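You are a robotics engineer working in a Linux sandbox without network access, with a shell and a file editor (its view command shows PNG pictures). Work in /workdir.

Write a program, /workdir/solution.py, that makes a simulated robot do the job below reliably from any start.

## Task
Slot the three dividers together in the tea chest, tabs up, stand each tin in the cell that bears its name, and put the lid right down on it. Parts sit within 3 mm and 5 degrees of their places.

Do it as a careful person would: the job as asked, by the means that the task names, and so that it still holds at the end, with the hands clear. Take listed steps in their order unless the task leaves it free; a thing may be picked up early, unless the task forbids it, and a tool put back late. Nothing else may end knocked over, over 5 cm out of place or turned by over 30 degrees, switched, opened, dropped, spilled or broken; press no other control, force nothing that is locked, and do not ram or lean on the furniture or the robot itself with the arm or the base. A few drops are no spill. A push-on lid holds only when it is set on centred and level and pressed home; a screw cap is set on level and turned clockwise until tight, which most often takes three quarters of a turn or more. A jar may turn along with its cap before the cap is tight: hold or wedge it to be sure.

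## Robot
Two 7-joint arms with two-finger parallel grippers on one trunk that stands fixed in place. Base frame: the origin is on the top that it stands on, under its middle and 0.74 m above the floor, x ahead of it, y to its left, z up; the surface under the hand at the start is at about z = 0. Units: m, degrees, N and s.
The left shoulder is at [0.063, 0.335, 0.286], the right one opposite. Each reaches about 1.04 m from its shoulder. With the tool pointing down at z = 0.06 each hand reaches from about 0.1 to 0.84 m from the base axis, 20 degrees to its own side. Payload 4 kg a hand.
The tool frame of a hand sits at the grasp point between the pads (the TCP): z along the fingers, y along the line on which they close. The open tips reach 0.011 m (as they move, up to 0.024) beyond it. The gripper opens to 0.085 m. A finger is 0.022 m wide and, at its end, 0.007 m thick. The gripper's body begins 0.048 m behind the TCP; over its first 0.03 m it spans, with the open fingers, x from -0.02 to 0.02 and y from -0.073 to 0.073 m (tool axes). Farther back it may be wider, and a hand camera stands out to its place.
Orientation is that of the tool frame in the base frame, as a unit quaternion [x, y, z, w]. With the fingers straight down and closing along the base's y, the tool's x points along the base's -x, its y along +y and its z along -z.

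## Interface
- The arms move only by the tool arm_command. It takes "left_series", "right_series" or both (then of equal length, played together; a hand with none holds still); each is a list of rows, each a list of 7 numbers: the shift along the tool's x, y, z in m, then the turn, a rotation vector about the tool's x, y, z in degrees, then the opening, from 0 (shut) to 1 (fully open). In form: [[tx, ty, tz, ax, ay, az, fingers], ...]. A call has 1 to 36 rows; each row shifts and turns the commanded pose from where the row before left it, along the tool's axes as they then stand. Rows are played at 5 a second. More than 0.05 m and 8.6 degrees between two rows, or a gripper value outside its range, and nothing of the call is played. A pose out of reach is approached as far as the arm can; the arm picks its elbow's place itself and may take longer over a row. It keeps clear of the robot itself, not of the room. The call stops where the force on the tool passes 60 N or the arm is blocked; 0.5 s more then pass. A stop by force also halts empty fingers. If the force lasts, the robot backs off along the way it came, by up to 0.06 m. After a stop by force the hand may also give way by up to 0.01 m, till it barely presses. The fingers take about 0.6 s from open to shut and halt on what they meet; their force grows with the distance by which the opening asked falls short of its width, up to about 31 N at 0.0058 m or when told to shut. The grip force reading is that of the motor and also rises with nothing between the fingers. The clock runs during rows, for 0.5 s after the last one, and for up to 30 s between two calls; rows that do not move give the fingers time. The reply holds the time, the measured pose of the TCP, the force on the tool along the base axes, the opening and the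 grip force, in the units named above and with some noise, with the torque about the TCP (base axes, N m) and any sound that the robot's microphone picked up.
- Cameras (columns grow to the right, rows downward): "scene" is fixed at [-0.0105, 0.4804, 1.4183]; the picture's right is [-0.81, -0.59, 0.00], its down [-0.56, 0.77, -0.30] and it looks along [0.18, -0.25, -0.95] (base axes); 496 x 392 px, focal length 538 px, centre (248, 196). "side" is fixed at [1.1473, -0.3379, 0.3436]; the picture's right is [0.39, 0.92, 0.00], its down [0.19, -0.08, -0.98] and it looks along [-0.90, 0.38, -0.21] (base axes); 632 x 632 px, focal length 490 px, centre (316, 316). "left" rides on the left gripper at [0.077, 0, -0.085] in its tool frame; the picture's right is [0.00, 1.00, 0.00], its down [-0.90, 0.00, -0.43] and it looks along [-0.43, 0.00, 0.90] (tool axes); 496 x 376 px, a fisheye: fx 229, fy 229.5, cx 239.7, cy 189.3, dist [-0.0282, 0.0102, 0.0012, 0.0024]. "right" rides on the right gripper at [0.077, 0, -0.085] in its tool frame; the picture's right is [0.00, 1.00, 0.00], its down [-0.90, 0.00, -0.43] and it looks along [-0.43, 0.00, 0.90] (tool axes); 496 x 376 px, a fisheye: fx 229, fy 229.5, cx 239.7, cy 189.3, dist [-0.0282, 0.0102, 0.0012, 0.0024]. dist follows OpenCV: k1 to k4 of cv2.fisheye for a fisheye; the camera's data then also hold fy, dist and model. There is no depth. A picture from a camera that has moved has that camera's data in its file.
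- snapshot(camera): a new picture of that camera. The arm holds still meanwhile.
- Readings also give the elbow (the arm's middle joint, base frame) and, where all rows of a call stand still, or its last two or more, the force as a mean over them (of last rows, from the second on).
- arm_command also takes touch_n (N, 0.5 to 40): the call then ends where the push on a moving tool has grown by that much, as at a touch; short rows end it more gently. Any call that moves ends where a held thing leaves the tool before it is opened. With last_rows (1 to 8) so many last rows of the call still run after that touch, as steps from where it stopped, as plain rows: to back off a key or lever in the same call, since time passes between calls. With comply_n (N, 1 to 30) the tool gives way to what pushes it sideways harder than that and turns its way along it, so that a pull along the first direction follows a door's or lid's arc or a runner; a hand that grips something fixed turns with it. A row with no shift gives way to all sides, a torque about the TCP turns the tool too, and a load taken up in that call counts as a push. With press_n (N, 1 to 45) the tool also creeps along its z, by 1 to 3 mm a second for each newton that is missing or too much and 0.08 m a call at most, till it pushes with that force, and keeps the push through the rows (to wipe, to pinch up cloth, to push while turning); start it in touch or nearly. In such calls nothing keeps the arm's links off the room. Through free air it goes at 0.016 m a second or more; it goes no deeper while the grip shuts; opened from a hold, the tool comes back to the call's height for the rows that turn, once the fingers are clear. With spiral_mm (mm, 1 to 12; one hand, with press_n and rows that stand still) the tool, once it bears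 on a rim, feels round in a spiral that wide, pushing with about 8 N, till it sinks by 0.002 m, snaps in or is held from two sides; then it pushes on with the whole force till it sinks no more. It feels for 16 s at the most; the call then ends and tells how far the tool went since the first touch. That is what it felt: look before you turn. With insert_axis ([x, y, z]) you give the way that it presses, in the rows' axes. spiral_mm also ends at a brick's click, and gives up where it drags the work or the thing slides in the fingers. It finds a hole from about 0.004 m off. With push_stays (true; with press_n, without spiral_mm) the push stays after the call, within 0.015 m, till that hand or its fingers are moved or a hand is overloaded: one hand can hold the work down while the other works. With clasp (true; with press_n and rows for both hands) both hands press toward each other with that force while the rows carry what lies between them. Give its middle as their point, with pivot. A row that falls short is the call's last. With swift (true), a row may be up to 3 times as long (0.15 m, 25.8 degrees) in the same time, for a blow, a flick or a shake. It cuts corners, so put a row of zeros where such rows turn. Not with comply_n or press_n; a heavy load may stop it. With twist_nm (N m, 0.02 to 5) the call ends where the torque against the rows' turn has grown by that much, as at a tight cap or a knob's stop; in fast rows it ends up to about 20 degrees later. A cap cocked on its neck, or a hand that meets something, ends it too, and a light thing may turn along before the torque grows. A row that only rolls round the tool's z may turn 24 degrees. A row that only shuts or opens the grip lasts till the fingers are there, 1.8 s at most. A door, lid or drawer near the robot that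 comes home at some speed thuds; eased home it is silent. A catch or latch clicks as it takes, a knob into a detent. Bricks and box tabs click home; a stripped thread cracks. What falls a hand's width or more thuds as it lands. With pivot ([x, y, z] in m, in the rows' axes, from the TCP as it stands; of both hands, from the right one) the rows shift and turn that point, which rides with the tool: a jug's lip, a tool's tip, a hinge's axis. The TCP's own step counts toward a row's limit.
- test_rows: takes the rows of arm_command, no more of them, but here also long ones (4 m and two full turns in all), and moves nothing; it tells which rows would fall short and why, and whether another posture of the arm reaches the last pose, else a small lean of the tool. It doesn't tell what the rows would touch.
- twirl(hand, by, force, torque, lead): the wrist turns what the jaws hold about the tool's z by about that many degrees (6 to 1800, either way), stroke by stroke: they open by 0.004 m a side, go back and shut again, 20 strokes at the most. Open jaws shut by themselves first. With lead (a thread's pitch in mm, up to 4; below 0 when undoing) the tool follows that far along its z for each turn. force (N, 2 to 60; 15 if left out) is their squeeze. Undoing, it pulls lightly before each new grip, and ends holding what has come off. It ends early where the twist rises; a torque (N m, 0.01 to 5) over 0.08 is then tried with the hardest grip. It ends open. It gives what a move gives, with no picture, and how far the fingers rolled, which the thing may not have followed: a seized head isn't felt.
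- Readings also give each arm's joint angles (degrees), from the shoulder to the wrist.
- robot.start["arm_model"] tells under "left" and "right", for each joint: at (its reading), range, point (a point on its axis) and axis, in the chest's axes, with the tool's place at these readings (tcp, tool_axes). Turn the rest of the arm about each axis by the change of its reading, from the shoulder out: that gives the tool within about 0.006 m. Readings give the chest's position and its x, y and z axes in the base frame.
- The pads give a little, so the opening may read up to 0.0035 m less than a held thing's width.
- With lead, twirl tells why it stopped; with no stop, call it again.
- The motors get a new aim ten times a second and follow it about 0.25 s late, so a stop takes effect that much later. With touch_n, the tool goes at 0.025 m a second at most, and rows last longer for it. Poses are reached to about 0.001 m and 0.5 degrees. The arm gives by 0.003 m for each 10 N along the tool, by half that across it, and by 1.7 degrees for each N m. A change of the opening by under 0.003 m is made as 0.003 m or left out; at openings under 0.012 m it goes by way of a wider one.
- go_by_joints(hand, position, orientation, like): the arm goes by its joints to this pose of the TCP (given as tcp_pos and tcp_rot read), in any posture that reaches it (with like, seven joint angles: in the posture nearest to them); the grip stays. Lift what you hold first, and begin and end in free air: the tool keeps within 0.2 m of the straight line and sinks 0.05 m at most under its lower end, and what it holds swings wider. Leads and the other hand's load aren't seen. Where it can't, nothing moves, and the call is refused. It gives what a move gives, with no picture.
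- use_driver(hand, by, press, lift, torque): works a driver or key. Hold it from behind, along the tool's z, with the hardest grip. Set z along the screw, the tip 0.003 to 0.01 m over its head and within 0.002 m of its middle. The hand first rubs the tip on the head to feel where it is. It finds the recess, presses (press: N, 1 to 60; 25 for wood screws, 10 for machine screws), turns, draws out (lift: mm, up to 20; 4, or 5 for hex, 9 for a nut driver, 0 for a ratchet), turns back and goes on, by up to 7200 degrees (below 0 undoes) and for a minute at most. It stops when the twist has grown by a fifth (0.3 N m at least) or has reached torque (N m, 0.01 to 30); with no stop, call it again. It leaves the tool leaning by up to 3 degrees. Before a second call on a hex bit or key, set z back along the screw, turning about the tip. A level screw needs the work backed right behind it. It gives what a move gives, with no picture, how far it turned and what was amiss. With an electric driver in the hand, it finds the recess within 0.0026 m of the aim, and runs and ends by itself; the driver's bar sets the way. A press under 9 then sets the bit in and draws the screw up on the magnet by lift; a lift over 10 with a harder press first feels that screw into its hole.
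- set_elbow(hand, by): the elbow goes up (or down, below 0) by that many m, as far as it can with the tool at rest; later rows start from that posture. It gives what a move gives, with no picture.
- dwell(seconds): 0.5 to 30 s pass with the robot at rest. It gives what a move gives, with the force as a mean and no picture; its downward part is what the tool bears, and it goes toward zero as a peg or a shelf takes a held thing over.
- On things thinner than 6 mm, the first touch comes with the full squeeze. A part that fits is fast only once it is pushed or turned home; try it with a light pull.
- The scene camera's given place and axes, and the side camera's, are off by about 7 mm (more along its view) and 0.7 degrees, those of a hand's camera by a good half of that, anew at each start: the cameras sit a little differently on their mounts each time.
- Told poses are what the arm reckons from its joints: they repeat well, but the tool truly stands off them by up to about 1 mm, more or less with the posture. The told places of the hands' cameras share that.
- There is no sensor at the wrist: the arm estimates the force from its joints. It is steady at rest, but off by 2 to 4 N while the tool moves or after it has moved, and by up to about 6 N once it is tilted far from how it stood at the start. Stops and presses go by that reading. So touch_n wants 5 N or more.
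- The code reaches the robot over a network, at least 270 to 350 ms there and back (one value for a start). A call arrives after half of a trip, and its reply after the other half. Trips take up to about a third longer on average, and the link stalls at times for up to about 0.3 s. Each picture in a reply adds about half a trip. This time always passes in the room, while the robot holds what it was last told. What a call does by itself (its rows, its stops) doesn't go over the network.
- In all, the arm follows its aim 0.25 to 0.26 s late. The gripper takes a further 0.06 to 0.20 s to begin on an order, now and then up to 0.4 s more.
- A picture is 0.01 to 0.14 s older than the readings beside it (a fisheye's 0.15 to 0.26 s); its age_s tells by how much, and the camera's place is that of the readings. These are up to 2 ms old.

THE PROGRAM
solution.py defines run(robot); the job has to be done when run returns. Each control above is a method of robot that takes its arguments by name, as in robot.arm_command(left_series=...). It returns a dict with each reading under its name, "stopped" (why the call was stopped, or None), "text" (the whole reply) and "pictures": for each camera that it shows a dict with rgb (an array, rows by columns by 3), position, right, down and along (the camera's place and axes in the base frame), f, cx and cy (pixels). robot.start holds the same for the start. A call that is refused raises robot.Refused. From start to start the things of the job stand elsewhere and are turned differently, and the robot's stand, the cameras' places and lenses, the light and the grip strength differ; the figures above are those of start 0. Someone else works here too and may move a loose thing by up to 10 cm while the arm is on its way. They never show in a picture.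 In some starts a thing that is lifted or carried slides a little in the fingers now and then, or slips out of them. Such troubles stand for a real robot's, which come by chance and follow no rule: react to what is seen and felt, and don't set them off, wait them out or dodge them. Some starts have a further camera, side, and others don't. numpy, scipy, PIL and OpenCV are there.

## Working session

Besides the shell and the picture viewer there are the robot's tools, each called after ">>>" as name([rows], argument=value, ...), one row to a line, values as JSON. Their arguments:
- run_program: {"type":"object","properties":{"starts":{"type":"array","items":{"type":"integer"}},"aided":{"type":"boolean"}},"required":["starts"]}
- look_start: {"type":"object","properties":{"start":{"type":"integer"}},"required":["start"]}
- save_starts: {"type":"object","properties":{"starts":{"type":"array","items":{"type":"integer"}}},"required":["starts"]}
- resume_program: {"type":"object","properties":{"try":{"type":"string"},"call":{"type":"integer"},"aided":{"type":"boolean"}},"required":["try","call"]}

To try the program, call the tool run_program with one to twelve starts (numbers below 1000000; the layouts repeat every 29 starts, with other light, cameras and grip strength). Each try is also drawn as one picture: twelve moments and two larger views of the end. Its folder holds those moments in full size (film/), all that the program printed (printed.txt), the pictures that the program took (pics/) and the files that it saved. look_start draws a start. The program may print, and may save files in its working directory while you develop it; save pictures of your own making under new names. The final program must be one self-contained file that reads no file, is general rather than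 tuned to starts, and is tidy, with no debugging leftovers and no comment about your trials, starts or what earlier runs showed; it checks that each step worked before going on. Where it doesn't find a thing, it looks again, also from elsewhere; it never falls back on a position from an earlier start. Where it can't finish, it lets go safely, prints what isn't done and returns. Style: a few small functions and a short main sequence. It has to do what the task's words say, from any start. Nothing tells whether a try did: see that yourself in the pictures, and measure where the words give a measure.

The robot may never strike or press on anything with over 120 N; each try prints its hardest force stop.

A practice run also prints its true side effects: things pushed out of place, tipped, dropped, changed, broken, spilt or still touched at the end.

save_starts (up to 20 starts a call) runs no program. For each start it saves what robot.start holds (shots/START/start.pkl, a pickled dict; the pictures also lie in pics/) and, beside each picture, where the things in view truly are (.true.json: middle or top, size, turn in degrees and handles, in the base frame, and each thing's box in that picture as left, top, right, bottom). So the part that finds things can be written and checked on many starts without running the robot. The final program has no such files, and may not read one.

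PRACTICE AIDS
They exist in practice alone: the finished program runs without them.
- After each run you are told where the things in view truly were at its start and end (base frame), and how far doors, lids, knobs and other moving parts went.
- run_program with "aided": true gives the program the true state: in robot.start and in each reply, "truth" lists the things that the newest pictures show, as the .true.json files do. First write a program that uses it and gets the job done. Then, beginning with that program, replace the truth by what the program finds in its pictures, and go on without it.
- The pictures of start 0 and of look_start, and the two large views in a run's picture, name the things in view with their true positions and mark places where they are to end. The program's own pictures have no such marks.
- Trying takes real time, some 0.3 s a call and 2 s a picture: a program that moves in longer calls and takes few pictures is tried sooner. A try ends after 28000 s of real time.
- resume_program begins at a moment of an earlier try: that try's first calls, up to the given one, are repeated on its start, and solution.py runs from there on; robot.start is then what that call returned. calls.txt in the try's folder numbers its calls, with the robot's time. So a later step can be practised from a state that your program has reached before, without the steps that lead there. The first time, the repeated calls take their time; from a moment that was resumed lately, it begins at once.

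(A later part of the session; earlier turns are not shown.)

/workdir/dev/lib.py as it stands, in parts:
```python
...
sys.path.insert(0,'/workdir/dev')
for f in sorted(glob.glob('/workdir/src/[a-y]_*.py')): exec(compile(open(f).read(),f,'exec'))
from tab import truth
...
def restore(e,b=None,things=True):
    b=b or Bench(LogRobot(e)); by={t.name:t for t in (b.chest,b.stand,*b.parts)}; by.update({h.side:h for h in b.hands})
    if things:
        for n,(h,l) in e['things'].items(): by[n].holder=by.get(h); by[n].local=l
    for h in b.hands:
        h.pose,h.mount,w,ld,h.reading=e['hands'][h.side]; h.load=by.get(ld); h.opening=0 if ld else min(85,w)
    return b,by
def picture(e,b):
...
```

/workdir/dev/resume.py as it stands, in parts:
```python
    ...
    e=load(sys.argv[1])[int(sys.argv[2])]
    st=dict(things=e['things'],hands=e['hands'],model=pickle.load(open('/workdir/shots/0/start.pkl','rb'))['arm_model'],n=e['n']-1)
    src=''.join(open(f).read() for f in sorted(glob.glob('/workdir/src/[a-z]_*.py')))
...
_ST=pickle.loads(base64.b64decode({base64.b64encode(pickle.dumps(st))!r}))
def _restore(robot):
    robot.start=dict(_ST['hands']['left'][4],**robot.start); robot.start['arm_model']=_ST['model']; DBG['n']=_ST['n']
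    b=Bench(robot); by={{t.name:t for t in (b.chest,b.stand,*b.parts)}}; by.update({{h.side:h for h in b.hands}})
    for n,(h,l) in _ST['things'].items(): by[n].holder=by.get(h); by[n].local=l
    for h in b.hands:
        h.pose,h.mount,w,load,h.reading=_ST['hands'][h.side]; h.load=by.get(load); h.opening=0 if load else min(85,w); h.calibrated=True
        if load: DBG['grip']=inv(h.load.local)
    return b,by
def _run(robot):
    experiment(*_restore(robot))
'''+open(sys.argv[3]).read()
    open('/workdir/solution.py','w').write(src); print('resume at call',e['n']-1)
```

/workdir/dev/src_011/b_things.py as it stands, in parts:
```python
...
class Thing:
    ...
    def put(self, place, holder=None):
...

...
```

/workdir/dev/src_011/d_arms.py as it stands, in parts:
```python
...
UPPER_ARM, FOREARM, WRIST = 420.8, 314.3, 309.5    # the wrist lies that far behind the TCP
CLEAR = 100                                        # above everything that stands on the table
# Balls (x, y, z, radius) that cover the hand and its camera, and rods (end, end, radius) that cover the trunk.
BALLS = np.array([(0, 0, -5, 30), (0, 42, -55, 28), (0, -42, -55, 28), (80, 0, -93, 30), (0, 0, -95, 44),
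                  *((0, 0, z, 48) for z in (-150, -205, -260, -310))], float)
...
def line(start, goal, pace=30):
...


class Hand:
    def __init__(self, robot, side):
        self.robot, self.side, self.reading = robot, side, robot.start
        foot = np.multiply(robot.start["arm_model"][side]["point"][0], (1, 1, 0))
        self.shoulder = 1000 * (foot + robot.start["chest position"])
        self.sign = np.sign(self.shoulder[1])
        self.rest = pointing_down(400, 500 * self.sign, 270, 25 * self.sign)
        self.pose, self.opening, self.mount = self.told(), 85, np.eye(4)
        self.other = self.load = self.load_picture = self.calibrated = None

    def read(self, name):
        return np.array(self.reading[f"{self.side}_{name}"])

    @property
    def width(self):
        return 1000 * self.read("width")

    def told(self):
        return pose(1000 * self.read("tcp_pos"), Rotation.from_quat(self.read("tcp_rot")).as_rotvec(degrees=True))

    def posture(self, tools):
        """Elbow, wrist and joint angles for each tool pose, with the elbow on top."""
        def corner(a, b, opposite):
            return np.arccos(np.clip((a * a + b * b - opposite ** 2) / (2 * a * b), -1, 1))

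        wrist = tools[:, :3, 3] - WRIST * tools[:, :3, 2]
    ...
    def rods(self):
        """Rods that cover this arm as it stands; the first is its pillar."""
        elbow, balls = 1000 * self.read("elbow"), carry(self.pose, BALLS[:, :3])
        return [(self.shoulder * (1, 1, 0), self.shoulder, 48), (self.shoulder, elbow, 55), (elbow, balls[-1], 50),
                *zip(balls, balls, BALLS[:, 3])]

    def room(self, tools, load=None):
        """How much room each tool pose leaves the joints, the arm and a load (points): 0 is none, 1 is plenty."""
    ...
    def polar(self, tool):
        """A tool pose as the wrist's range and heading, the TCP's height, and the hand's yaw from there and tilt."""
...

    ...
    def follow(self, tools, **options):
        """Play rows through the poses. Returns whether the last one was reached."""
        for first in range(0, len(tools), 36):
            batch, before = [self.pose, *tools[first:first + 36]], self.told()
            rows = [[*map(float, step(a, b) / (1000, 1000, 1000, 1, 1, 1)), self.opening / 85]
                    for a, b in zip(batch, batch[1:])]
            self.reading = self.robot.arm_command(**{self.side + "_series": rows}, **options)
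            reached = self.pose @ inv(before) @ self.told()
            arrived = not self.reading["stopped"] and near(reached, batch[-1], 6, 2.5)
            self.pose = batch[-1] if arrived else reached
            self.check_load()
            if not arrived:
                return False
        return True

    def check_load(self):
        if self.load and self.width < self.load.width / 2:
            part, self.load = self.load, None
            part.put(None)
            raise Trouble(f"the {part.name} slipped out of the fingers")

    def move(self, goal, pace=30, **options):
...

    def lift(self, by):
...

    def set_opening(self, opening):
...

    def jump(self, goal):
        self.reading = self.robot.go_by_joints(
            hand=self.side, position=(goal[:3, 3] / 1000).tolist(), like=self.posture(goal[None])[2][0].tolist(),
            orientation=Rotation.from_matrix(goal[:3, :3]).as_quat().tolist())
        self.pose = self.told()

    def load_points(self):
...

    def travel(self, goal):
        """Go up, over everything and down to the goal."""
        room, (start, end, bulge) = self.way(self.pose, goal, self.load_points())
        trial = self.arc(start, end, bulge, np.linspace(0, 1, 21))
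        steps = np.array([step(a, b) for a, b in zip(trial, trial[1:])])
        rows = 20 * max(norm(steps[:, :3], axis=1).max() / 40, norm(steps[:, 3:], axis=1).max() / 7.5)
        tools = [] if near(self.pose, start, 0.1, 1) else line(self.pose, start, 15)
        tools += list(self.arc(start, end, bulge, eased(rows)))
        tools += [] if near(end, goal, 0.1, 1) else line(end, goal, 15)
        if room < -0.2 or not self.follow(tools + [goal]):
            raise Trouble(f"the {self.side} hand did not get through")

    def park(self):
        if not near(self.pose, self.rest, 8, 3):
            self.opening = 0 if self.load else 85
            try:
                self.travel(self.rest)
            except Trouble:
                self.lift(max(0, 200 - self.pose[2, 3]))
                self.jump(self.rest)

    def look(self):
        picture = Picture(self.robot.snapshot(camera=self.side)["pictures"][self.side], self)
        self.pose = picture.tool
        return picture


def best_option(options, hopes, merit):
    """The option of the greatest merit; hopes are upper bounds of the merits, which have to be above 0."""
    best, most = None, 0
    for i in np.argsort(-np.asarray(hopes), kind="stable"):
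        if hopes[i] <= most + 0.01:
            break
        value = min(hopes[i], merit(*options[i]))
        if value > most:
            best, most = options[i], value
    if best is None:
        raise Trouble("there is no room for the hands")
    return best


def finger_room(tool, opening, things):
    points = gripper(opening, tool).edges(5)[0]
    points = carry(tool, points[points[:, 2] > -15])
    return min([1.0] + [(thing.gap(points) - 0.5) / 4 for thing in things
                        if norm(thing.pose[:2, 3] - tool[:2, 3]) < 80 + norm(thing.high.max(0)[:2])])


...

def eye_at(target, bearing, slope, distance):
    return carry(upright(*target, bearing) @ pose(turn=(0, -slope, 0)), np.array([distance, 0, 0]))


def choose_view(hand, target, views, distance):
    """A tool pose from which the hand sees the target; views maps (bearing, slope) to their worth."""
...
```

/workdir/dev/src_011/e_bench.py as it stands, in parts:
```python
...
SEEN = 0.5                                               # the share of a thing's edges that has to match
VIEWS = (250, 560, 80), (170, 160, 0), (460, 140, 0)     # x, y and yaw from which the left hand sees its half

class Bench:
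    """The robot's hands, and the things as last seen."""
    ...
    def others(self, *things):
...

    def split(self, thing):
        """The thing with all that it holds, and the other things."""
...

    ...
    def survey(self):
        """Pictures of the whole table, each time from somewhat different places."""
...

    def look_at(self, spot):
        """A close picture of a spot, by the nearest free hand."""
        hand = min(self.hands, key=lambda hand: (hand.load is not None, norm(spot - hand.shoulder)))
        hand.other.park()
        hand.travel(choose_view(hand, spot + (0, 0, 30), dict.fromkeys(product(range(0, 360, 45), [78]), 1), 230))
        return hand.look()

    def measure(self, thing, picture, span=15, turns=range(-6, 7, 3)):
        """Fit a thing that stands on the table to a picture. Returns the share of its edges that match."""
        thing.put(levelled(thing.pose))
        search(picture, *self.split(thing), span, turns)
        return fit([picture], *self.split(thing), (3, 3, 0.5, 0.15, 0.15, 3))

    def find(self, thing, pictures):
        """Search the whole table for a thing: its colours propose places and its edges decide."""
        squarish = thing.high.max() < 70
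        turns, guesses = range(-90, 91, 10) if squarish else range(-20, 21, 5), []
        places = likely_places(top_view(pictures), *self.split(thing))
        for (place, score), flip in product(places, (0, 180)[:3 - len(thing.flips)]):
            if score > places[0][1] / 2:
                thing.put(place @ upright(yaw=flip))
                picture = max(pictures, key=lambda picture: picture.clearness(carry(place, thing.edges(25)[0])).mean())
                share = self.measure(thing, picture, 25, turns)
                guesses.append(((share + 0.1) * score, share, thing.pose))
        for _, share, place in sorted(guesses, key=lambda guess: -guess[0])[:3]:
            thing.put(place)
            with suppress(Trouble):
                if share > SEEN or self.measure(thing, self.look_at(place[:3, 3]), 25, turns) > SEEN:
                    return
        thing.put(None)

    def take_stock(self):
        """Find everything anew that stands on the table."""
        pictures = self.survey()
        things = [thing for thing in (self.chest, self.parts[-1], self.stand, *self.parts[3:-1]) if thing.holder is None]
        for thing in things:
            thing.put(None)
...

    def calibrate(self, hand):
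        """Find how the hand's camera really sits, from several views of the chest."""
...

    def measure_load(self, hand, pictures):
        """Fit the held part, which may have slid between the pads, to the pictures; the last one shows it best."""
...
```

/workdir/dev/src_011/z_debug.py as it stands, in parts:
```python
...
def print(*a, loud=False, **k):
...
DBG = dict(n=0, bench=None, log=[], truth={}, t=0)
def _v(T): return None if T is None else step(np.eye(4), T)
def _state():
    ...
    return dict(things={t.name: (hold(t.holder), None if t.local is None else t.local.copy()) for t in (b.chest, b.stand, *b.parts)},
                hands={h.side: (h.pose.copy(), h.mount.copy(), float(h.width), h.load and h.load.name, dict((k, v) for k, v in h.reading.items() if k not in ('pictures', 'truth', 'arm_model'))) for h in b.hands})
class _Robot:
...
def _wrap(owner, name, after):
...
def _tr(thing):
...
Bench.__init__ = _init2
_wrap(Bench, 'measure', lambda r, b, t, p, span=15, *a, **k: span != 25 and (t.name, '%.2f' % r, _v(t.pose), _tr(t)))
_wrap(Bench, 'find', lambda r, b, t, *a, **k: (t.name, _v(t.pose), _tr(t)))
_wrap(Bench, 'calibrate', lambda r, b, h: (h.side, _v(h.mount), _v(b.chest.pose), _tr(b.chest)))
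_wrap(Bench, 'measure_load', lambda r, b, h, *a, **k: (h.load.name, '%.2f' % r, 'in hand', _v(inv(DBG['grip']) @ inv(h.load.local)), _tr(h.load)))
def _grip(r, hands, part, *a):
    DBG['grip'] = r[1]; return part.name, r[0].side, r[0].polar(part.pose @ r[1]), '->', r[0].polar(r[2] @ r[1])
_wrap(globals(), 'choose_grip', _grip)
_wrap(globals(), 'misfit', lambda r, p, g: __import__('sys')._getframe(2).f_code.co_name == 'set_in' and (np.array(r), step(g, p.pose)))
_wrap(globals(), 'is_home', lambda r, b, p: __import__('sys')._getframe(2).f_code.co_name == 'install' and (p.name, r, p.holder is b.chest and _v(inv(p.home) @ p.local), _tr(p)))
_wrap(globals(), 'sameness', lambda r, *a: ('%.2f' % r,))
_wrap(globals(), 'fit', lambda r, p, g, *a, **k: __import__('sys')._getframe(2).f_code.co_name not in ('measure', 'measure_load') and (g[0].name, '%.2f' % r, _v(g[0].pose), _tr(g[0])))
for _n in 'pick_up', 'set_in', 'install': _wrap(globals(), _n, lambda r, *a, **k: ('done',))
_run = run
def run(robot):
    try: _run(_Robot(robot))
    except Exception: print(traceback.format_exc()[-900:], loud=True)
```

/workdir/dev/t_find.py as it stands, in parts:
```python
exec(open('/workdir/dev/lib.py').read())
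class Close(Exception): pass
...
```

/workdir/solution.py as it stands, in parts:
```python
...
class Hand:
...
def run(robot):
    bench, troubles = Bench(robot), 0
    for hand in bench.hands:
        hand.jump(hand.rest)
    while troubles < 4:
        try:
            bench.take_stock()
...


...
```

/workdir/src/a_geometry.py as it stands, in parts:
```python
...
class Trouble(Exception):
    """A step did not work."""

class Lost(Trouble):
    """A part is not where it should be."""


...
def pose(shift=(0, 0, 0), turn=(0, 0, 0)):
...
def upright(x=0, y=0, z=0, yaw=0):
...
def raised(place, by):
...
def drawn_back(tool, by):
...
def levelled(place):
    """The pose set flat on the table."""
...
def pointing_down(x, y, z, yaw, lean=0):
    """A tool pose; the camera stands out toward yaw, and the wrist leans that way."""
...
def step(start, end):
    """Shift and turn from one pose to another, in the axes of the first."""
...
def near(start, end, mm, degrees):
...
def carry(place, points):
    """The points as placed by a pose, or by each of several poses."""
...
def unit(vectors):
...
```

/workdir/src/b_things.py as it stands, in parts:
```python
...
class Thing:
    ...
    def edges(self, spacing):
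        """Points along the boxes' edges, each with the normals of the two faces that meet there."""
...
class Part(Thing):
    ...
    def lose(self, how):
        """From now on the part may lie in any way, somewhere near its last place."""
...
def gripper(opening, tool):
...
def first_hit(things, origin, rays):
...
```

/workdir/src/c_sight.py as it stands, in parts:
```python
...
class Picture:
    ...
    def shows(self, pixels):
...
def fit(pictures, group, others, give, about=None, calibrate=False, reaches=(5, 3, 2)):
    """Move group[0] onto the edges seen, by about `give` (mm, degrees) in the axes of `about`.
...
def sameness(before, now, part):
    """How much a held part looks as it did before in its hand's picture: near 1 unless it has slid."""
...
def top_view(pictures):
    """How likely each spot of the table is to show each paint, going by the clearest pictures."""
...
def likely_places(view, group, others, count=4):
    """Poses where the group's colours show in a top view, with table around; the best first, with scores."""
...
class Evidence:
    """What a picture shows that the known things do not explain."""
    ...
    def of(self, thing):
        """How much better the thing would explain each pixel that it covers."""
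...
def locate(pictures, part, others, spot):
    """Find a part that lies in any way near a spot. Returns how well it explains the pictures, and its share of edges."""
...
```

```bash
cd /workdir; python - <<'E'
def sub(path, old, new):
    t=open(path).read(); assert t.count(old)==1, (path, old); open(path,'w').write(t.replace(old,new))
D,E='src/d_arms.py','src/e_bench.py'
sub(D,'self.other = self.load = self.load_picture = self.calibrated = None','self.other = self.load = self.grip = self.load_picture = self.calibrated = None')
sub(D,'''        """Rods that cover this arm as it stands; the first is its pillar."""
        elbow, balls = 1000 * self.read("elbow"), carry(self.pose, BALLS[:, :3])
        return [(self.shoulder * (1, 1, 0), self.shoulder, 48), (self.shoulder, elbow, 55), (elbow, balls[-1], 50),
                *zip(balls, balls, BALLS[:, 3])]
''','''        """Rods that cover this arm as it stands, with its load; the first is its pillar."""
        elbow, balls = 1000 * self.read("elbow"), carry(self.pose, BALLS[:, :3])
        rods = [(self.shoulder * (1, 1, 0), self.shoulder, 48), (self.shoulder, elbow, 55), (elbow, balls[-1], 50),
                *zip(balls, balls, BALLS[:, 3])]
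        if self.load:
            ends = np.array([(side * (self.load.high.max() - 20), 0, 25) for side in (1, -1)])
            rods.append((*carry(self.load.pose, ends), 25))
        return rods
''')
sub(D,'''            self.reading = self.robot.arm_command(**{self.side + "_series": rows}, **options)
''','''            self.reading = self.other.reading = self.robot.arm_command(**{self.side + "_series": rows}, **options)
''')
sub(D,'''            self.check_load()
            if not arrived:''','''            self.check_load()
            self.other.check_load()
            if not arrived:''')
sub(D,'''        if self.load and self.width < self.load.width / 2:
            part, self.load = self.load, None
            part.put(None)
            raise Trouble(f"the {part.name} slipped out of the fingers")
''','''        if self.load and self.width < self.grip.width / 2:
            part, self.load = self.load, None
            raise part.lose("slipped out of the fingers")
''')
sub(D,'''    def jump(self, goal):
        self.reading = self.robot.go_by_joints(
            hand=self.side, position=(goal[:3, 3] / 1000).tolist(), like=self.posture(goal[None])[2][0].tolist(),
            orientation=Rotation.from_matrix(goal[:3, :3]).as_quat().tolist())
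        self.pose = self.told()
''','''    def grasp(self, place, grip):
        """Close in along the fingers and grip a part that lies at the place; where that fails, draw back."""
        tool, opening = place @ grip.tool, self.opening
        if self.move(drawn_back(tool, 35)) and self.move(tool, pace=4, touch_n=8):
            self.set_opening(0)
            if abs(self.width - grip.width) < 4:
                return True
            self.set_opening(opening)
        self.move(drawn_back(self.pose, HOVER), pace=12)
        return False

    def hold(self, part, grip):
        self.load, self.grip = part, grip
        part.put(part.pose, self)

    def let_go(self):
        self.load = None
        self.set_opening(min(85, self.grip.width + 9))
''')
sub(D,'''        if not near(self.pose, self.rest, 8, 3):
            self.opening = 0 if self.load else 85
            try:
                self.travel(self.rest)
            except Trouble:
                self.lift(max(0, 200 - self.pose[2, 3]))
                self.jump(self.rest)
''','''        """Go to the side, into the posture from which all ways are planned."""
        angles = self.posture(self.rest[None])[2][0]
        if not self.parked and self.load_picture is not NotImplemented:
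            try:
                self.travel(self.rest)
            except Blocked:
                self.lift(max(0, 200 - self.pose[2, 3]))
        if not self.parked or abs(self.read("joint angles") - angles).max() > 35:
            self.reading = self.robot.go_by_joints(
                hand=self.side, position=(self.rest[:3, 3] / 1000).tolist(), like=angles.tolist(),
                orientation=Rotation.from_matrix(self.rest[:3, :3]).as_quat().tolist())
            self.pose = self.told()
            self.check_load()
        if not self.load and self.opening < 85:
            self.set_opening(85)
'''.replace(' and self.load_picture is not NotImplemented',''))
sub(D,'raise Trouble(f"the {self.side} hand did not get through")','raise Blocked(f"the {self.side} hand did not get through")')
sub(D,'raise Trouble("there is no room for the hands")','raise Blocked("there is no room for the hands")')
sub(D,'''    def told(self):''','''    @property
    def parked(self):
        return near(self.pose, self.rest, 8, 3)

    def told(self):''')
sub(D,'''CLEAR = 100                                        # above everything that stands on the table
''','''CLEAR = 100                                        # above everything that stands on the table
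HOVER = 55                                         # how far from a grip the hand stops to look
''')
t=open(D).read(); i=t.index('def finger_room('); j=t.index('def eye_at(')
t=t[:i]+'''def hand_gap(tool, opening, things):
    """Least distance of a hand from the things; none where it would be in the table."""
    points = carry(tool, gripper(min(85, opening), tool).edges(6)[0])
    return min(30 * (points[:, 2].min() > -1), *(thing.gap(points) for thing in things))


def choose_grip(hands, part, grips, goals, others):
    """The hand and the grip with the most room for taking the part to one of the goals; upright hands are preferred."""
    options, hopes, tools = [], [], np.array([grip.tool for grip in grips]).reshape(-1, 4, 4)
    ease = 1 - np.degrees(np.arccos(-(part.pose @ tools)[:, 2, 2].clip(-1, 1))) / 100
    for hand, goal in product(hands, goals if grips else []):
        rooms = [hand.room(raised(place @ tools, up)) for place in (part.pose, goal) for up in (0, CLEAR)]
        options += [(hand, grip, goal, share) for grip, share in zip(grips, ease)]
        hopes += list(np.min(rooms, axis=0) * ease * (ease > 0.35))

    def merit(hand, grip, goal, share):
        start, end, load = part.pose @ grip.tool, goal @ grip.tool, carry(inv(grip.tool), part.edges(25)[0])
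        gap = min(hand_gap(start, grip.width + 16, others + [part]), hand_gap(end, grip.width + 8, others),
                  hand_gap(drawn_back(start, HOVER), grip.width + 16, others + [part]))
        if gap < 0.5:
            return 0
        return share * min((gap - 0.5) / 4, hand.way(hand.pose, drawn_back(start, HOVER))[0], hand.way(start, end, load)[0])

    return best_option(options, hopes, merit)[:2]


def choose_meeting(giver, goals, others):
    """Where a hand holds its part out, and the grip by which the other hand takes it from there to one of the goals."""
    part, taker, load = giver.load, giver.other, giver.load_points()
    places = np.array([upright(x, y, z, bearing) @ pose(turn=(0, lean, 0)) @ pointing_down(0, 0, 0, turn)
                       for x, y, z, bearing, lean, turn in product((380, 470), (-50, 50), [230], 90 * giver.sign + np.arange(-40, 41, 20),
                                                                   (15, 30, 45, 60, 70), range(0, 360, 20))])
    rooms, options, hopes = giver.room(places, load), [], []
    places, rooms = places[rooms > 0.2], rooms[rooms > 0.2]
    for grip in part.grips:
        tools = places @ part.local @ grip.tool
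        apart = giver.sign * (drawn_back(places, WRIST) - drawn_back(tools, WRIST))[:, 1, 3]
        hope = np.min([rooms, taker.room(tools), (apart - 250) / 120, (0.1 - tools[:, 2, 2]) / 0.7], axis=0)
        options.append((places[hope.argmax()], grip))
        hopes.append(min(hope.max(), taker.room(np.array(goals) @ grip.tool).max()))

    def merit(place, grip):
        tool, stand_off = part.pose @ grip.tool, drawn_back(place @ part.local @ grip.tool, 2 * HOVER)
        return min((hand_gap(tool, grip.width + 24, [gripper(giver.width + 9, giver.pose)]) - 2) / 12,
                   max(hand_gap(goal @ grip.tool, grip.width + 8, others) - 0.5 for goal in goals) / 4,
                   giver.way(giver.pose, place, load)[0], taker.way(taker.pose, stand_off)[0])

    return best_option(options, hopes, merit)


'''+t[j:]
open(D,'w').write(t)
sub('src/a_geometry.py','''class Lost(Trouble):''','''class Blocked(Trouble):
    """A hand has no way to get there."""


class Lost(Trouble):''')

t=open(E).read(); i=t.index('    def look_at(self, spot):'); j=t.index('    def measure(self')
t=t[:i]+'''    def look_at(self, spot, bearings=(0,), leeway=180, slope=78):
        """Close pictures of a spot from about these sides, by the nearest free hand."""
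        hand = min(self.hands, key=lambda hand: (hand.load is not None, norm(spot - hand.shoulder)))
        hand.other.park()
        pictures = []
        for bearing in bearings:
            views = {(bearing + off, slope + steeper): 1 - abs(off) / 200 - steeper / 40
                     for off, steeper in product(np.linspace(-leeway, leeway, 7), (0, 12))}
            with suppress(Blocked):
                hand.travel(choose_view(hand, np.r_[spot[:2], 30], views, 240))
                pictures.append(hand.look())
        if not pictures:
            raise Blocked("there is no way to look at a thing")
        return pictures

'''+t[j:]
t=t.replace('''            with suppress(Trouble):
                if share > SEEN or self.measure(thing, self.look_at(place[:3, 3]), 25, turns) > SEEN:''','''            with suppress(Blocked):
                if share > SEEN or self.measure(thing, self.look_at(place[:3, 3])[0], 25, turns) > SEEN:''')
i=t.index('    def take_stock(self):'); j=t.index('    def calibrate(self')
t=t[:i]+'''    def spots_for(self, part):
        """Where a part may be: near its last place, or else wherever its colour shows."""
        if part.lost_at is not None:
            yield part.lost_at
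        for place, _ in likely_places(top_view(self.survey()), *self.split(part), count=2):
            yield place[:3, 3]

    def seek(self, part):
        """Find a part that may lie in any way, from several sides."""
        for spot in self.spots_for(part):
            for first in 0, 45:
                pictures = self.look_at(spot, range(first, 360, 90), 30, 58)
                gain, share = locate(pictures, part, self.others(part), spot)
                spot, seen_from = carry(part.pose, part.high.max(0) * (0, 0, 0.5)), spot
                if gain > SHOWN and share > SEEN and norm(spot[:2] - seen_from[:2]) < 100:
                    part.lost_at = spot
                    return
                part.put(None)
                if gain < SHOWN:
                    break
        raise Trouble(f"the {part.name} was not found")

    def take_stock(self):
        """Find everything anew that stands on the table."""
        pictures = self.survey()
        loose = [part for part in (self.parts[-1], *self.parts[:-1]) if part.holder is None]
        for thing in self.chest, self.stand, *loose:
            thing.put(None)
        self.find(self.chest, pictures)
        if self.chest.pose is None:
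            raise Trouble("the chest was not found")
        for hand in self.hands:
            if not hand.calibrated:
                self.calibrate(hand)
        for thing in sorted([self.stand, *(part for part in loose if part.lost_at is None)], key=lambda thing: -thing.high.max()):
            self.find(thing, pictures)

'''+t[j:]
t=t.replace('''VIEWS = (250''','''SHOWN = 0.3                                              # how much better a part has to explain the pixels it covers
VIEWS = (250''')
open(E,'w').write(t)
E
cat > src/f_job.py <<'E'
# ---------------------------------------------------------------- the job

def goals_of(bench, part):
    return [bench.chest.pose @ part.home @ upright(yaw=flip) for flip in part.flips]


def misfit(part, goal):
    """How far the part's underside is from where the goal has it: sideways, and the least and most in height."""
    corners = np.array(list(product(*zip(part.low.min(0)[:2], part.high.max(0)[:2]), [0])))
    off = carry(inv(goal) @ part.pose, corners) - corners
    return abs(off[:, :2]).max(), off[:, 2].min(), off[:, 2].max()


def is_seated(bench, part):
    return any(sideways < 4.5 and highest < 2.5 for sideways, _, highest in (misfit(part, goal) for goal in goals_of(bench, part)))


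def confirm(bench, part, picture):
    """Measure a part that stands on the table or in the stand once more, from close by."""
    base, planned = part.holder or part, part.pose
    if bench.measure(base, picture, 20, range(-12, 13, 3)) < SEEN or not near(planned, part.pose, 25, 15):
        raise part.lose("is not where it was") if base is part else Trouble(f"the {base.name} is not where it was")
    if base is not part:
        fit([picture], [part], bench.others(part), (3, 0.5, 0, 0, 0, 0.5))


def pick_up(bench, part):
    """Grip the part, so that it can go in if that is possible, and lift it."""
    if part.pose is None:
        bench.seek(part)
    bench.park()
    try:
        hand, grip = choose_grip(bench.hands, part, part.grips, goals_of(bench, part), bench.others(part))
    except Blocked:
        hand, grip = choose_grip(bench.hands, part, part.rough_grips, [raised(part.pose, CLEAR)], bench.others(part))
    hand.opening = min(85, grip.width + 16)
    hand.travel(drawn_back(part.pose @ grip.tool, HOVER))
    if part.lost_at is None:
        confirm(bench, part, hand.look())
    if not hand.grasp(part.pose, grip):
        raise part.lose("was missed by the fingers")
    hand.load_picture = hand.look()
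    fit([hand.load_picture], [part], bench.others(part), (0.5, 0.5, 0, 0, 0, 1.5), levelled(part.pose))
    hand.hold(part, grip)
    if not hand.lift(45):
        raise Trouble(f"the {part.name} did not come up")


def hand_over(bench, giver):
    """Pass a part that is held the wrong way to the other hand, which takes it so that it can go in."""
    part, taker = giver.load, giver.other
    bench.park()
    place, grip = choose_meeting(giver, goals_of(bench, part), bench.others(part))
    giver.travel(place)
    bench.measure_load(giver, [giver.look()])
    taker.opening = grip.width + 24
    taker.travel(drawn_back(part.pose @ grip.tool, 2 * HOVER))
    seen = copy(part)
    seen.put(part.pose)
    fit([taker.look()], [seen], bench.others(part), (2, 2, 2, 1, 1, 1))
    if not taker.grasp(seen.pose, grip):
        taker.move(drawn_back(taker.pose, HOVER))
        raise Trouble(f"the {taker.side} hand missed the {part.name}")
    part.put(seen.pose)
    taker.hold(part, grip)
    giver.let_go()
    giver.move(drawn_back(giver.pose, 2 * HOVER), pace=12)
    giver.park()


def watch(bench, hand):
    """Bring the other hand's camera to where it sees the held part from the side, before bare table if it can."""
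    points = carry(hand.load.pose, hand.load.edges(8)[0])
    target, views = points.mean(0) - (0, 0, 30), {}
    across = np.degrees(np.arctan2(hand.pose[1, 1], hand.pose[0, 1]))
    for side, off, slope in product((0, 180), range(-48, 49, 16), (35, 45)):
        eye = eye_at(target, across + side + off, slope, 270)
        bare = np.isinf(first_hit(bench.others(hand.load), eye, unit(points - eye))[0]).mean()
        views[across + side + off, slope] = np.cos(np.radians(off)) * (0.3 + 0.7 * bare)
    hand.other.travel(choose_view(hand.other, target, views, 270))


def look_before(bench, hand, doubt):
    """Measure the chest under the held part; the other hand helps with the lid, and where the part may have slid."""
    part, chest, own = hand.load, bench.chest, hand.look()
    if part.kind != "lid" and bench.measure(chest, own) < SEEN:
        raise Trouble("the chest is not where it was")
    if part.kind != "lid" and not doubt and sameness(hand.load_picture, own, part) > 0.6:
        return
    if hand.other.parked:
        watch(bench, hand)
    side, place = hand.other.look(), chest.pose
    if bench.measure(chest, side) < SEEN:
        raise Trouble("the chest is not where it was")
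    if part.kind == "lid":
        bench.measure_load(hand, [own])
        share = fit([side], [part], bench.others(part), (2, 2, 1, 0.3, 0.3, 1))
    else:
        side.told = place @ inv(chest.pose) @ side.told
        chest.put(place)
        share = bench.measure_load(hand, [own, side])
    if share < 0.4:
        raise Trouble(f"the {part.name} is not seen in the hand")
    hand.load_picture = own


def set_in(bench, hand):
    """Line the held part up over its home and lower it till it is felt to stand; where it is caught, try again."""
    part, doubt = hand.load, hand.load.lost_at is not None
    goal = max(goals_of(bench, part), key=lambda goal: min(
        hand.room((goal @ inv(part.local))[None])[0], hand_gap(goal @ inv(part.local), hand.width + 8, bench.others(part)) / 4))
    home = inv(bench.chest.pose) @ goal
    above = raised(part.entry[0], 15)

    def tool(place):
        return bench.chest.pose @ home @ place @ inv(part.local)

    hand.other.park()
    hand.travel(tool(above))
    for _ in range(7):
        look_before(bench, hand, doubt)
        if not near(hand.pose, tool(above), 7, 3):
            hand.move(tool(above), pace=5, touch_n=8)
            continue
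        way = [hand.pose, *map(tool, part.entry), tool(upright(z=3))]
        rows = [row for start, end in zip(way, way[1:]) for row in line(start, end, 3.5)]
        if not hand.follow(rows + line(way[-1], tool(upright(z=-8)), 1), touch_n=6) and is_seated(bench, part):
            return
        doubt = True
        hand.lift(above[2, 3] - misfit(part, bench.chest.pose @ home)[1])
    raise Trouble(f"the {part.name} does not go in")


def leave(bench, hand):
    """Let go of the seated part, and see that it stays in its place."""
    part, chest = hand.load, bench.chest
    seated = inv(chest.pose) @ part.pose
    if part.kind == "lid":
        hand.follow([hand.pose] * 10, press_n=14)
    hand.let_go()
    part.put(chest.pose @ raised(levelled(seated), part.home[2, 3]), chest)
    hand.lift(HOVER)
    picture = hand.look()
    if part.kind == "lid":
        fit([picture], [part], bench.others(part), (1, 1, 0.5, 0.3, 0.3, 1))
    else:
        bench.measure(chest, picture)
    if Evidence(picture, bench.others(part)).of(part).mean() < -10 or not is_seated(bench, part):
        raise part.lose("is not seen in its place")


def put_down(bench, hand):
    """Set the held part down on a free spot of the table, on whichever side is lowest, and let go."""
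    part = hand.load
    bench.park()
    lowest = max([*part.pose[:3, :3].T, *-part.pose[:3, :3].T], key=lambda axis: axis[2])
    flat = pose(turn=Rotation.align_vectors([(0, 0, 1)], [lowest])[0].as_rotvec(degrees=True)) @ hand.pose
    load, options = hand.load_points(), []
    for x, y, yaw in product(range(240, 561, 40), range(-80, 401, 40), range(0, 360, 45)):
        tool = upright(yaw=yaw) @ flat
        tool[:3, 3] = x, y * hand.sign, -(load @ tool[2, :3]).min()
        options.append((tool,))
    tool, = best_option(options, hand.room(np.array(options)[:, 0]), lambda tool: min(
        hand_gap(tool, hand.width + 9, bench.others(part)) / 30,
        *(thing.gap(carry(tool, load)) / 70 for thing in bench.others(part))))
    hand.travel(raised(tool, 30))
    hand.move(raised(tool, -10), pace=3, touch_n=6)
    hand.let_go()
    part.lose("was put down")
    hand.lift(HOVER)


def install(bench, part):
    """Get the part in. After a trouble the table is surveyed anew; after two, the part is taken afresh."""
    troubles, stale = 0, bench.chest.pose is None
    for _ in range(12):
        try:
            if part.holder in bench.hands and troubles >= 2:
                troubles = 0
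                put_down(bench, part.holder)
            if stale:
                bench.take_stock()
                stale = False
            if part.holder not in bench.hands:
                pick_up(bench, part)
            if not any(part.holder.grip is grip for grip in part.grips):
                hand_over(bench, part.holder)
            set_in(bench, part.holder)
            leave(bench, part.holder)
            return True
        except Lost as trouble:
            print(trouble)
        except (Trouble, bench.robot.Refused) as trouble:
            print(trouble)
            troubles, stale = troubles + 1, True
    return False


def run(robot):
    bench = Bench(robot)
    left = list(bench.parts)
    while left and install(bench, left[0]):
        left.pop(0)
    with suppress(Trouble, robot.Refused):
        if left and left[0].holder in bench.hands:
            put_down(bench, left[0].holder)
        bench.park()
    if left:
        print("not done:", ", ".join(part.name for part in left))


E
cat > /tmp/e.py <<'E'
p='/workdir/src/z_debug.py'; t=open(p).read()
i=t.index("_wrap(Bench, 'measure',")
t=t[:i]+'''_wrap(Bench, 'measure', lambda r, b, t, p, span=15, *a, **k: span != 25 and (t.name, '%.2f' % r, _v(t.pose), _tr(t)))
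_wrap(Bench, 'find', lambda r, b, t, *a, **k: (t.name, _v(t.pose), _tr(t)))
_wrap(Bench, 'calibrate', lambda r, b, h: (h.side, _v(h.mount), _v(b.chest.pose), _tr(b.chest)))
_wrap(Bench, 'measure_load', lambda r, b, h, *a, **k: (h.load.name, '%.2f' % r, 'in hand', _v(inv(h.grip.tool) @ inv(h.load.local)), _tr(h.load)))
_wrap(globals(), 'choose_grip', lambda r, hands, part, *a: (part.name, r[0].side, r[1].width, r[0].polar(part.pose @ r[1].tool)))
_wrap(globals(), 'choose_meeting', lambda r, g, *a: (g.polar(r[0]), g.other.polar(r[0] @ g.load.local @ r[1].tool)))
_caller = lambda: __import__('sys')._getframe(3).f_code.co_name
_wrap(globals(), 'is_seated', lambda r, b, p: (p.name, r, min((step(g, p.pose) for g in goals_of(b, p)), key=norm), _tr(p)))
_wrap(globals(), 'sameness', lambda r, *a: ('%.2f' % r,))
def _loc(r, pics, p, o, spot):
    c = carry(p.pose, (p.low.min(0) + p.high.max(0)) / 2)
    return p.name, np.array(r), 'spot', spot, 'centre', c, 'up', p.pose[:3, 2], 'x', p.pose[:3, 0], _tr(p)
_wrap(globals(), 'locate', _loc)
_wrap(Evidence, 'of', lambda r, e, t: _caller() == 'leave' and (t.name, 'EVIDENCE %.2f' % r.mean(), len(r)))
_wrap(globals(), 'fit', lambda r, p, g, *a, **k: _caller() not in ('measure', 'measure_load', 'locate') and (g[0].name, '%.2f' % r, _v(g[0].pose), _tr(g[0])))
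for _n in 'pick_up', 'set_in', 'leave', 'hand_over', 'put_down': _wrap(globals(), _n, lambda r, *a, **k: ('done',))
_run = run
def run(robot):
    try: _run(_Robot(robot))
    except Exception: print(traceback.format_exc()[-900:], loud=True)
'''
t=t.replace("h.load and h.load.name, dict(","h.load and h.load.name, dict(").replace("for h in b.hands})","for h in b.hands},\n                extra=dict(lost={p.name: p.lost_at for p in b.parts}, grips={h.side: h.grip and (h.grip.tool, h.grip.width) for h in b.hands}))")
open(p,'w').write(t)
p='/workdir/dev/lib.py'; t=open(p).read()
t=t.replace("h.opening=0 if ld else min(85,w)\n","h.opening=0 if ld else min(85,w); h.grip=Grip(inv(h.load.local),w) if ld else None\n")
open(p,'w').write(t)
p='/workdir/dev/resume.py'; t=open(p).read()
t=t.replace("st=dict(things","st=dict(extra=e.get('extra'),things")
t=t.replace("        if load: DBG['grip']=inv(h.load.local)\n","""        if load:
            g=_ST['extra']['grips'][h.side] if _ST['extra'] else (inv(h.load.local),w)
            h.grip=min([*h.load.grips,*h.load.rough_grips],key=lambda k:abs(k.tool-g[0]).sum()+abs(k.width-g[1]))
    for n,v in (_ST['extra'] or dict(lost={{}}))['lost'].items(): by[n].lost_at=v
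""")
open(p,'w').write(t)
E
python /tmp/e.py; dev/build.sh; cat dev/t_find.py | head -30
```

```text
1366 solution.py
exec(open('/workdir/dev/lib.py').read())
class Close(Exception): pass
def la(s,spot): raise Close(spot)
Bench.look_at=la
for run in sorted(glob.glob('/workdir/runs/%s*'%sys.argv[1])):
    L=load(run.split('/')[-1]); T=truths(L); E=[e for e in L.values() if e['cam']!='scene'][:int(sys.argv[2])]; b,by=restore(E[0])
    pics=[picture(e,b) for e in E]
    out=[]; t0=time.time()
    for t in (b.chest,b.parts[-1],b.stand,*b.parts[3:-1]):
        P=true_pose(T[NAME.get(t.name,t.name)]); m=''
        try: b.find(t,pics)
        except Close: m='?'
        d=step(P,t.pose) if t.pose is not None else np.ones(6)*999; out.append('%s%s %.0f %.0f'%(t.name[:5],m,norm(d[:2]),(d[5]+90)%180-90 if t is not b.chest else d[5]))
        if norm(d[:2])>30: t.put(P)
    print(run[-2:],' | '.join(out),'%.0fs'%(time.time()-t0),flush=True)
```

```bash
cd /workdir; python - <<'E'
def sub(path, old, new):
    t=open(path).read(); assert t.count(old)==1, (path, old); open(path,'w').write(t.replace(old,new))
D='src/d_arms.py'
t=open(D).read(); i=t.index('    def park(self):'); j=t.index('    def look(self):')
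t=t[:i]+'''    def reset(self):
        """Go by the joints to the resting pose, in the posture from which all ways are planned."""
        self.reading = self.robot.go_by_joints(
            hand=self.side, position=(self.rest[:3, 3] / 1000).tolist(), like=self.rest_angles.tolist(),
            orientation=Rotation.from_matrix(self.rest[:3, :3]).as_quat().tolist())
        self.pose = self.told()
        self.check_load()

    def park(self):
        if not self.parked:
            try:
                self.travel(self.rest)
            except Blocked:
                self.lift(max(0, 200 - self.pose[2, 3]))
        if not self.parked or abs(self.read("joint angles") - self.rest_angles).max() > 40:
            self.reset()
        if not self.load and self.opening < 85:
            self.set_opening(85)

'''+t[j:]
open(D,'w').write(t)
sub(D,'''        self.pose, self.opening, self.mount''','''        self.rest_angles = self.posture(self.rest[None])[2][0]
        self.pose, self.opening, self.mount''')
sub('src/f_job.py','''    left = list(bench.parts)
''','''    for hand in bench.hands:
        hand.reset()
    left = list(bench.parts)
''')
E
cat > dev/t_loc0.py <<'E'
exec(open('/workdir/dev/lib.py').read())
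L=load(sys.argv[1]); K=sorted(L); b,by=restore(L[K[14]])
pics=[picture(L[k],b) for k in K[6:10]]
for p in b.parts:
    P,h=p.pose,p.holder
    if norm(P[:2,3]-b.chest.pose[:2,3])>230: continue
    t0=time.time(); g,s=locate(pics,p,b.others(p),P[:3,3]+(40,-30,0))
    print(p.name,'%.2f %.2f'%(g,s),min((step(P@upright(yaw=f),p.pose) for f in p.flips),key=norm),'%.1fs'%(time.time()-t0),flush=True); p.put(P,h)
E
nproc; (python dev/t_loc0.py 011_start14 > /tmp/a.txt 2>&1 &  python dev/t_loc0.py 011_start0 > /tmp/b.txt 2>&1 & python dev/t_find.py 010 6 > /tmp/c.txt 2>&1; wait); cat /tmp/a.txt /tmp/b.txt /tmp/c.txt
```

```text
2
twin tab divider 0.33 0.33 [  -6.78   43.39   47.12   69.66 -119.95  -43.16] 12.0s
long divider 1.25 0.56 [-0.06 11.97  7.2  23.89  1.11  1.08] 12.5s
lemon tin 2.16 0.55 [-24.59  -3.75  17.4    0.37  68.94  -0.66] 7.8s
assam tin 1.96 0.98 [ 0.16 -1.23 -0.54 -0.37 -0.61 -0.06] 6.3s
earl grey tin 2.39 0.98 [-1.4   0.51  0.43  1.01  0.53 -0.23] 5.6s
twin tab divider 0.46 0.00 [  1.01 -22.9   51.33 -56.62 -89.55  17.34] 7.2s
long divider 1.21 0.28 [  3.18   8.61  22.43  28.86 -13.53  -2.09] 9.8s
earl grey tin 2.15 0.98 [-1.29  0.78  0.02  0.67  0.62  0.56] 12.4s
t0 chest 5 -0 | lid 6 0 | stand 7 -0 | lemon 247 -21 | rooib 5 -0 | break 4 -0 | mint  6 -1 | assam 5 1 | earl  5 -1 37s
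14 chest 61 -1 | lid 5 0 | stand 4 -0 | lemon 342 75 | rooib 4 0 | break 1 -1 | mint  5 -2 | assam 3 -1 | earl  1 0 21s
t3 chest 5 0 | lid 8 -0 | stand 8 -0 | lemon 6 -7 | rooib 5 -0 | break 4 -0 | mint  4 1 | assam 5 0 | earl  4 -0 23s
t5 chest 2 0 | lid 2 0 | stand 3 0 | lemon 136 -40 | rooib 4 1 | break 6 -0 | mint  6 0 | assam 4 1 | earl  6 0 22s
```

```bash
cd /workdir; cat > dev/drop.py <<'E'

# ---- practice: let every part fall once on its way
DROP = dict(armed=False, done=set())
_follow, _set_in = Hand.follow, set_in
def follow(self, tools, **options):
    if DROP['armed'] and self.load and len(tools) > 8:
        DROP['armed'] = False
        dice = DROP['dice']; k = int(dice.uniform(0.05, 1.1) * min(len(tools), 33)); tools = list(tools[:k + 1])
        tip = self.load.kind == 'tin' and dice.random() < TIPPED
        if tip:
            _follow(self, tools); centre = upright(*self.pose[:3, 3])
            best = max((centre @ upright(yaw=a) @ pose(turn=(0, 50, 0)) @ upright(yaw=-a) @ inv(centre) @ self.pose for a in dice.uniform(0, 360, 3)), key=lambda t: self.room(t[None])[0])
            self.move(best); tools = [self.pose]
        batch = [self.pose, *tools, tools[-1], tools[-1]]
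        rows = [[*map(float, step(a, b) / (1000, 1000, 1000, 1, 1, 1)), 0] for a, b in zip(batch, batch[1:])]
        for row in rows[max(0, len(rows) - 5):]: row[6] = (self.grip.width + 14) / 85
        print('DROP', self.load.name, k, tip)
        self.reading = self.robot.arm_command(**{self.side + '_series': rows}); self.pose = self.told()
        _follow(self, [self.pose] * 3)
    return _follow(self, tools, **options)
Hand.follow = follow
def set_in(bench, hand):
    DROP.setdefault('dice', np.random.default_rng(int(abs(bench.chest.pose[0, 3]) * 1000)))
    if hand.load.name not in DROP['done'] and hand.load.kind in KINDS:
        DROP['done'].add(hand.load.name); hand.other.park(); DROP['armed'] = True
    _set_in(bench, hand)
_install = install
def install(bench, part):
    if not _install(bench, part):
        print('FAILED', part.name, loud=True)
        if part.holder in bench.hands: put_down(bench, part.holder)
    return True
E
cat > dev/build.sh <<'E'
#!/bin/sh
cd /workdir
if [ "$1" = final ]; then cat src/[a-y]_*.py > solution.py; else cat src/[a-z]_*.py > solution.py; fi
if [ "$1" = drop ]; then echo "TIPPED, KINDS = $2, '$3'" >> solution.py; cat dev/drop.py >> solution.py; sed -i "s/for _ in range(12):/for _ in range(${4:-4}):/" solution.py; fi
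python -c "import ast;ast.parse(open('solution.py').read())" && wc -l solution.py
E
cat > dev/t_rough.py <<'E'
exec(open('/workdir/dev/lib.py').read())
import glob
for f in sorted(glob.glob('/workdir/src/[a-y]_*.py')): pass
L=load('011_start14'); K=sorted(L); b,by=restore(L[K[14]])
for h in b.hands:
    h.pose=h.rest; h.reading=dict(h.reading); h.reading[h.side+'_elbow']=h.posture(h.rest[None])[0][0]/1000
rng=np.random.default_rng(1)
for trial in range(int(sys.argv[1])):
    p=b.parts[trial%9]; P,hold=p.pose,p.holder
    while True:
        x,y,yaw=rng.uniform(200,580),rng.uniform(-400,400),rng.uniform(0,360)
        T=upright(x,y,0,yaw)@(pose((0,20,2.5),(90,0,0)) if p.kind=='divider' else pose((0,23,25),(90,0,0)))
        p.put(T)
        if min(t.gap(carry(T,p.edges(10)[0])) for t in b.others(p))>10: break
    t0=time.time(); msg=''
    try:
        try: h,g=choose_grip(b.hands,p,p.grips,goals_of(b,p),b.others(p)); msg='good'
        except Blocked: h,g=choose_grip(b.hands,p,p.rough_grips,[raised(p.pose,CLEAR)],b.others(p))
        msg+=' %s w%d %s %.1fs'%(h.side,g.width,h.polar(T@g.tool).round(),time.time()-t0)
        if not msg.startswith('good'):
            h.load,h.grip=p,g; p.holder,p.local=h,inv(g.tool); t0=time.time()
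            h.reading[h.side+'_width']=g.width/1000
            pl,g2=choose_meeting(h,goals_of(b,p),b.others(p)); T2=pl@p.local@g2.tool
            msg+=' | giver %s q %s taker %s q %s gap %.0f %.1fs'%(h.polar(pl).round(),h.posture(pl[None])[2][0].round(),h.other.polar(T2).round(),h.other.posture(T2[None])[2][0].round(),hand_gap(T2,g2.width+24,[gripper(g.width+9,pl)]),time.time()-t0)
    except Blocked as e: msg+=' BLOCKED'
    print(p.name[:6],round(x),round(y),round(yaw),re.sub(r'\s+',' ',msg) if (re:=__import__('re')) else 0,flush=True)
    for h in b.hands: h.load=None; h.reading[h.side+'_width']=.085
    p.put(P,hold)
E
python dev/t_rough.py 14
```

```text
twin t 277 -190 270  BLOCKED
long d 495 90 330  left w40 [532. -29. 23. -1. -0. 0. -0.] 0.1s | giver [433. -14. 230. 22. -67. -22. 15.] q [ 14. 40. 0. 109. -75. 76. 48.] taker [274. 38. 265. 122. -20. -2. 0.] q [ 38. -0. 0. 119. -13. 44. 130.] gap 22 0.9s
middle 527 301 170  left w40 [504. -4. 23. -6. 0. 0. -0.] 0.0s | giver [431. -17. 230. 128. 46. -38. -17.] q [ 17. 34. 0. 108. -69. 68. -101.] taker [209. 47. 270. -67. 29. 29. 8.] q [ 47. -4. 0. 135. 57. 20. -124.] gap 17 0.9s
lemon  474 268 101  left w34 [499. -5. 55. 17. -0. -15. 0.] 0.2s | giver [507. -25. 230. -91. -13. 43. -5.] q [ 25. 36. 0. 88. -45. 76. 105.] taker [238. -3. 250. 67. 13. 52. 6.] q [ -3. 9. 0. 138. -77. 53. 122.] gap 20 8.9s
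rooibo 566 -280 174  right w62 [ 508. 5. 51. -102. 0. -0. -0.] 0.1s | giver [320. -2. 230. -81. 16. -68. -11.] q [ -2. 33. 0. 130. -82. 71. 3.] taker [ 286. -60. 267. -120. 20. -30. -5.] q [ 60. 4. 0. 122. 39. 27. 84.] gap 30 8.1s
breakf 540 -62 212  left w76 [623. -39. 47. -18. 0. -0. -0.] 0.1s | giver [507. -25. 230. 89. 13. -43. -5.] q [ 25. 36. 0. 88. -45. 76. -75.] taker [250. 1. 249. -41. 45. -19. -8.] q [ 1. 8. 0. 134. -70. 51. 21.] gap 30 8.0s
mint t 514 308 238  left w34 [457. -3. 56. -29. 0. -0. -0.] 0.1s | giver [507. -25. 230. 89. 13. -43. -5.] q [ 25. 36. 0. 88. -45. 76. -75.] taker [246. -0. 243. -40. 45. -19. -8.] q [ -0. 8. 0. 136. -70. 51. 23.] gap 20 8.3s
assam  202 -190 152  left w62 [541. -75. 51. 137. -0. 0. 0.] 0.1s | giver [507. -25. 230. -91. -13. 43. -5.] q [ 25. 36. 0. 88. -45. 76. 105.] taker [248. 1. 246. -41. 45. -19. -8.] q [ 1. 8. 0. 135. -70. 51. 22.] gap 21 8.6s
earl g 530 106 292  left w76 [522. -25. 47. 47. 0. -0. -0.] 0.1s | giver [507. -25. 230. 89. 13. -43. -5.] q [ 25. 36. 0. 88. -45. 76. -75.] taker [250. 1. 249. -41. 45. -19. -8.] q [ 1. 8. 0. 134. -70. 51. 21.] gap 30 8.4s
twin t 579 -205 92  right w40 [ 533. 13. 23. -101. 0. 0. 0.] 0.0s BLOCKED
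long d 228 -194 275  left w40 [584. -73. 23. -12. -0. 0. 0.] 0.0s | giver [433. -14. 230. 22. -67. -22. 15.] q [ 14. 40. 0. 109. -75. 76. 48.] taker [274. 38. 265. 122. -20. -2. 0.] q [ 38. -0. 0. 119. -13. 44. 130.] gap 22 0.6s
middle 242 -237 102  left w40 [632. -73. 23. -5. 0. 0. -0.] 0.0s | giver [431. -17. 230. 128. 46. -38. -17.] q [ 17. 34. 0. 108. -69. 68. -101.] taker [209. 47. 270. -67. 29. 29. 8.] q [ 47. -4. 0. 135. 57. 20. -124.] gap 17 0.8s
lemon  569 220 285  left w34 [524. -12. 56. 27. 0. -0. -0.] 0.2s | giver [507. -25. 230. 89. 13. -43. -5.] q [ 25. 36. 0. 88. -45. 76. -75.] taker [246. -0. 243. -40. 45. -19. -8.] q [ -0. 8. 0. 136. -70. 51. 23.] gap 20 8.7s
rooibo 567 -79 106  right w62 [563. 26. 51. -10. -0. 0. 0.] 0.1s | giver [510. 6. 230. 116. 16. 68. 11.] q [ 6. 47. 0. 93. -52. 94. 127.] taker [ 377. -31. 267. -109. 20. 20. 3.] q [ 31. 14. 0. 105. -32. 53. 131.] gap 21 8.3s
```

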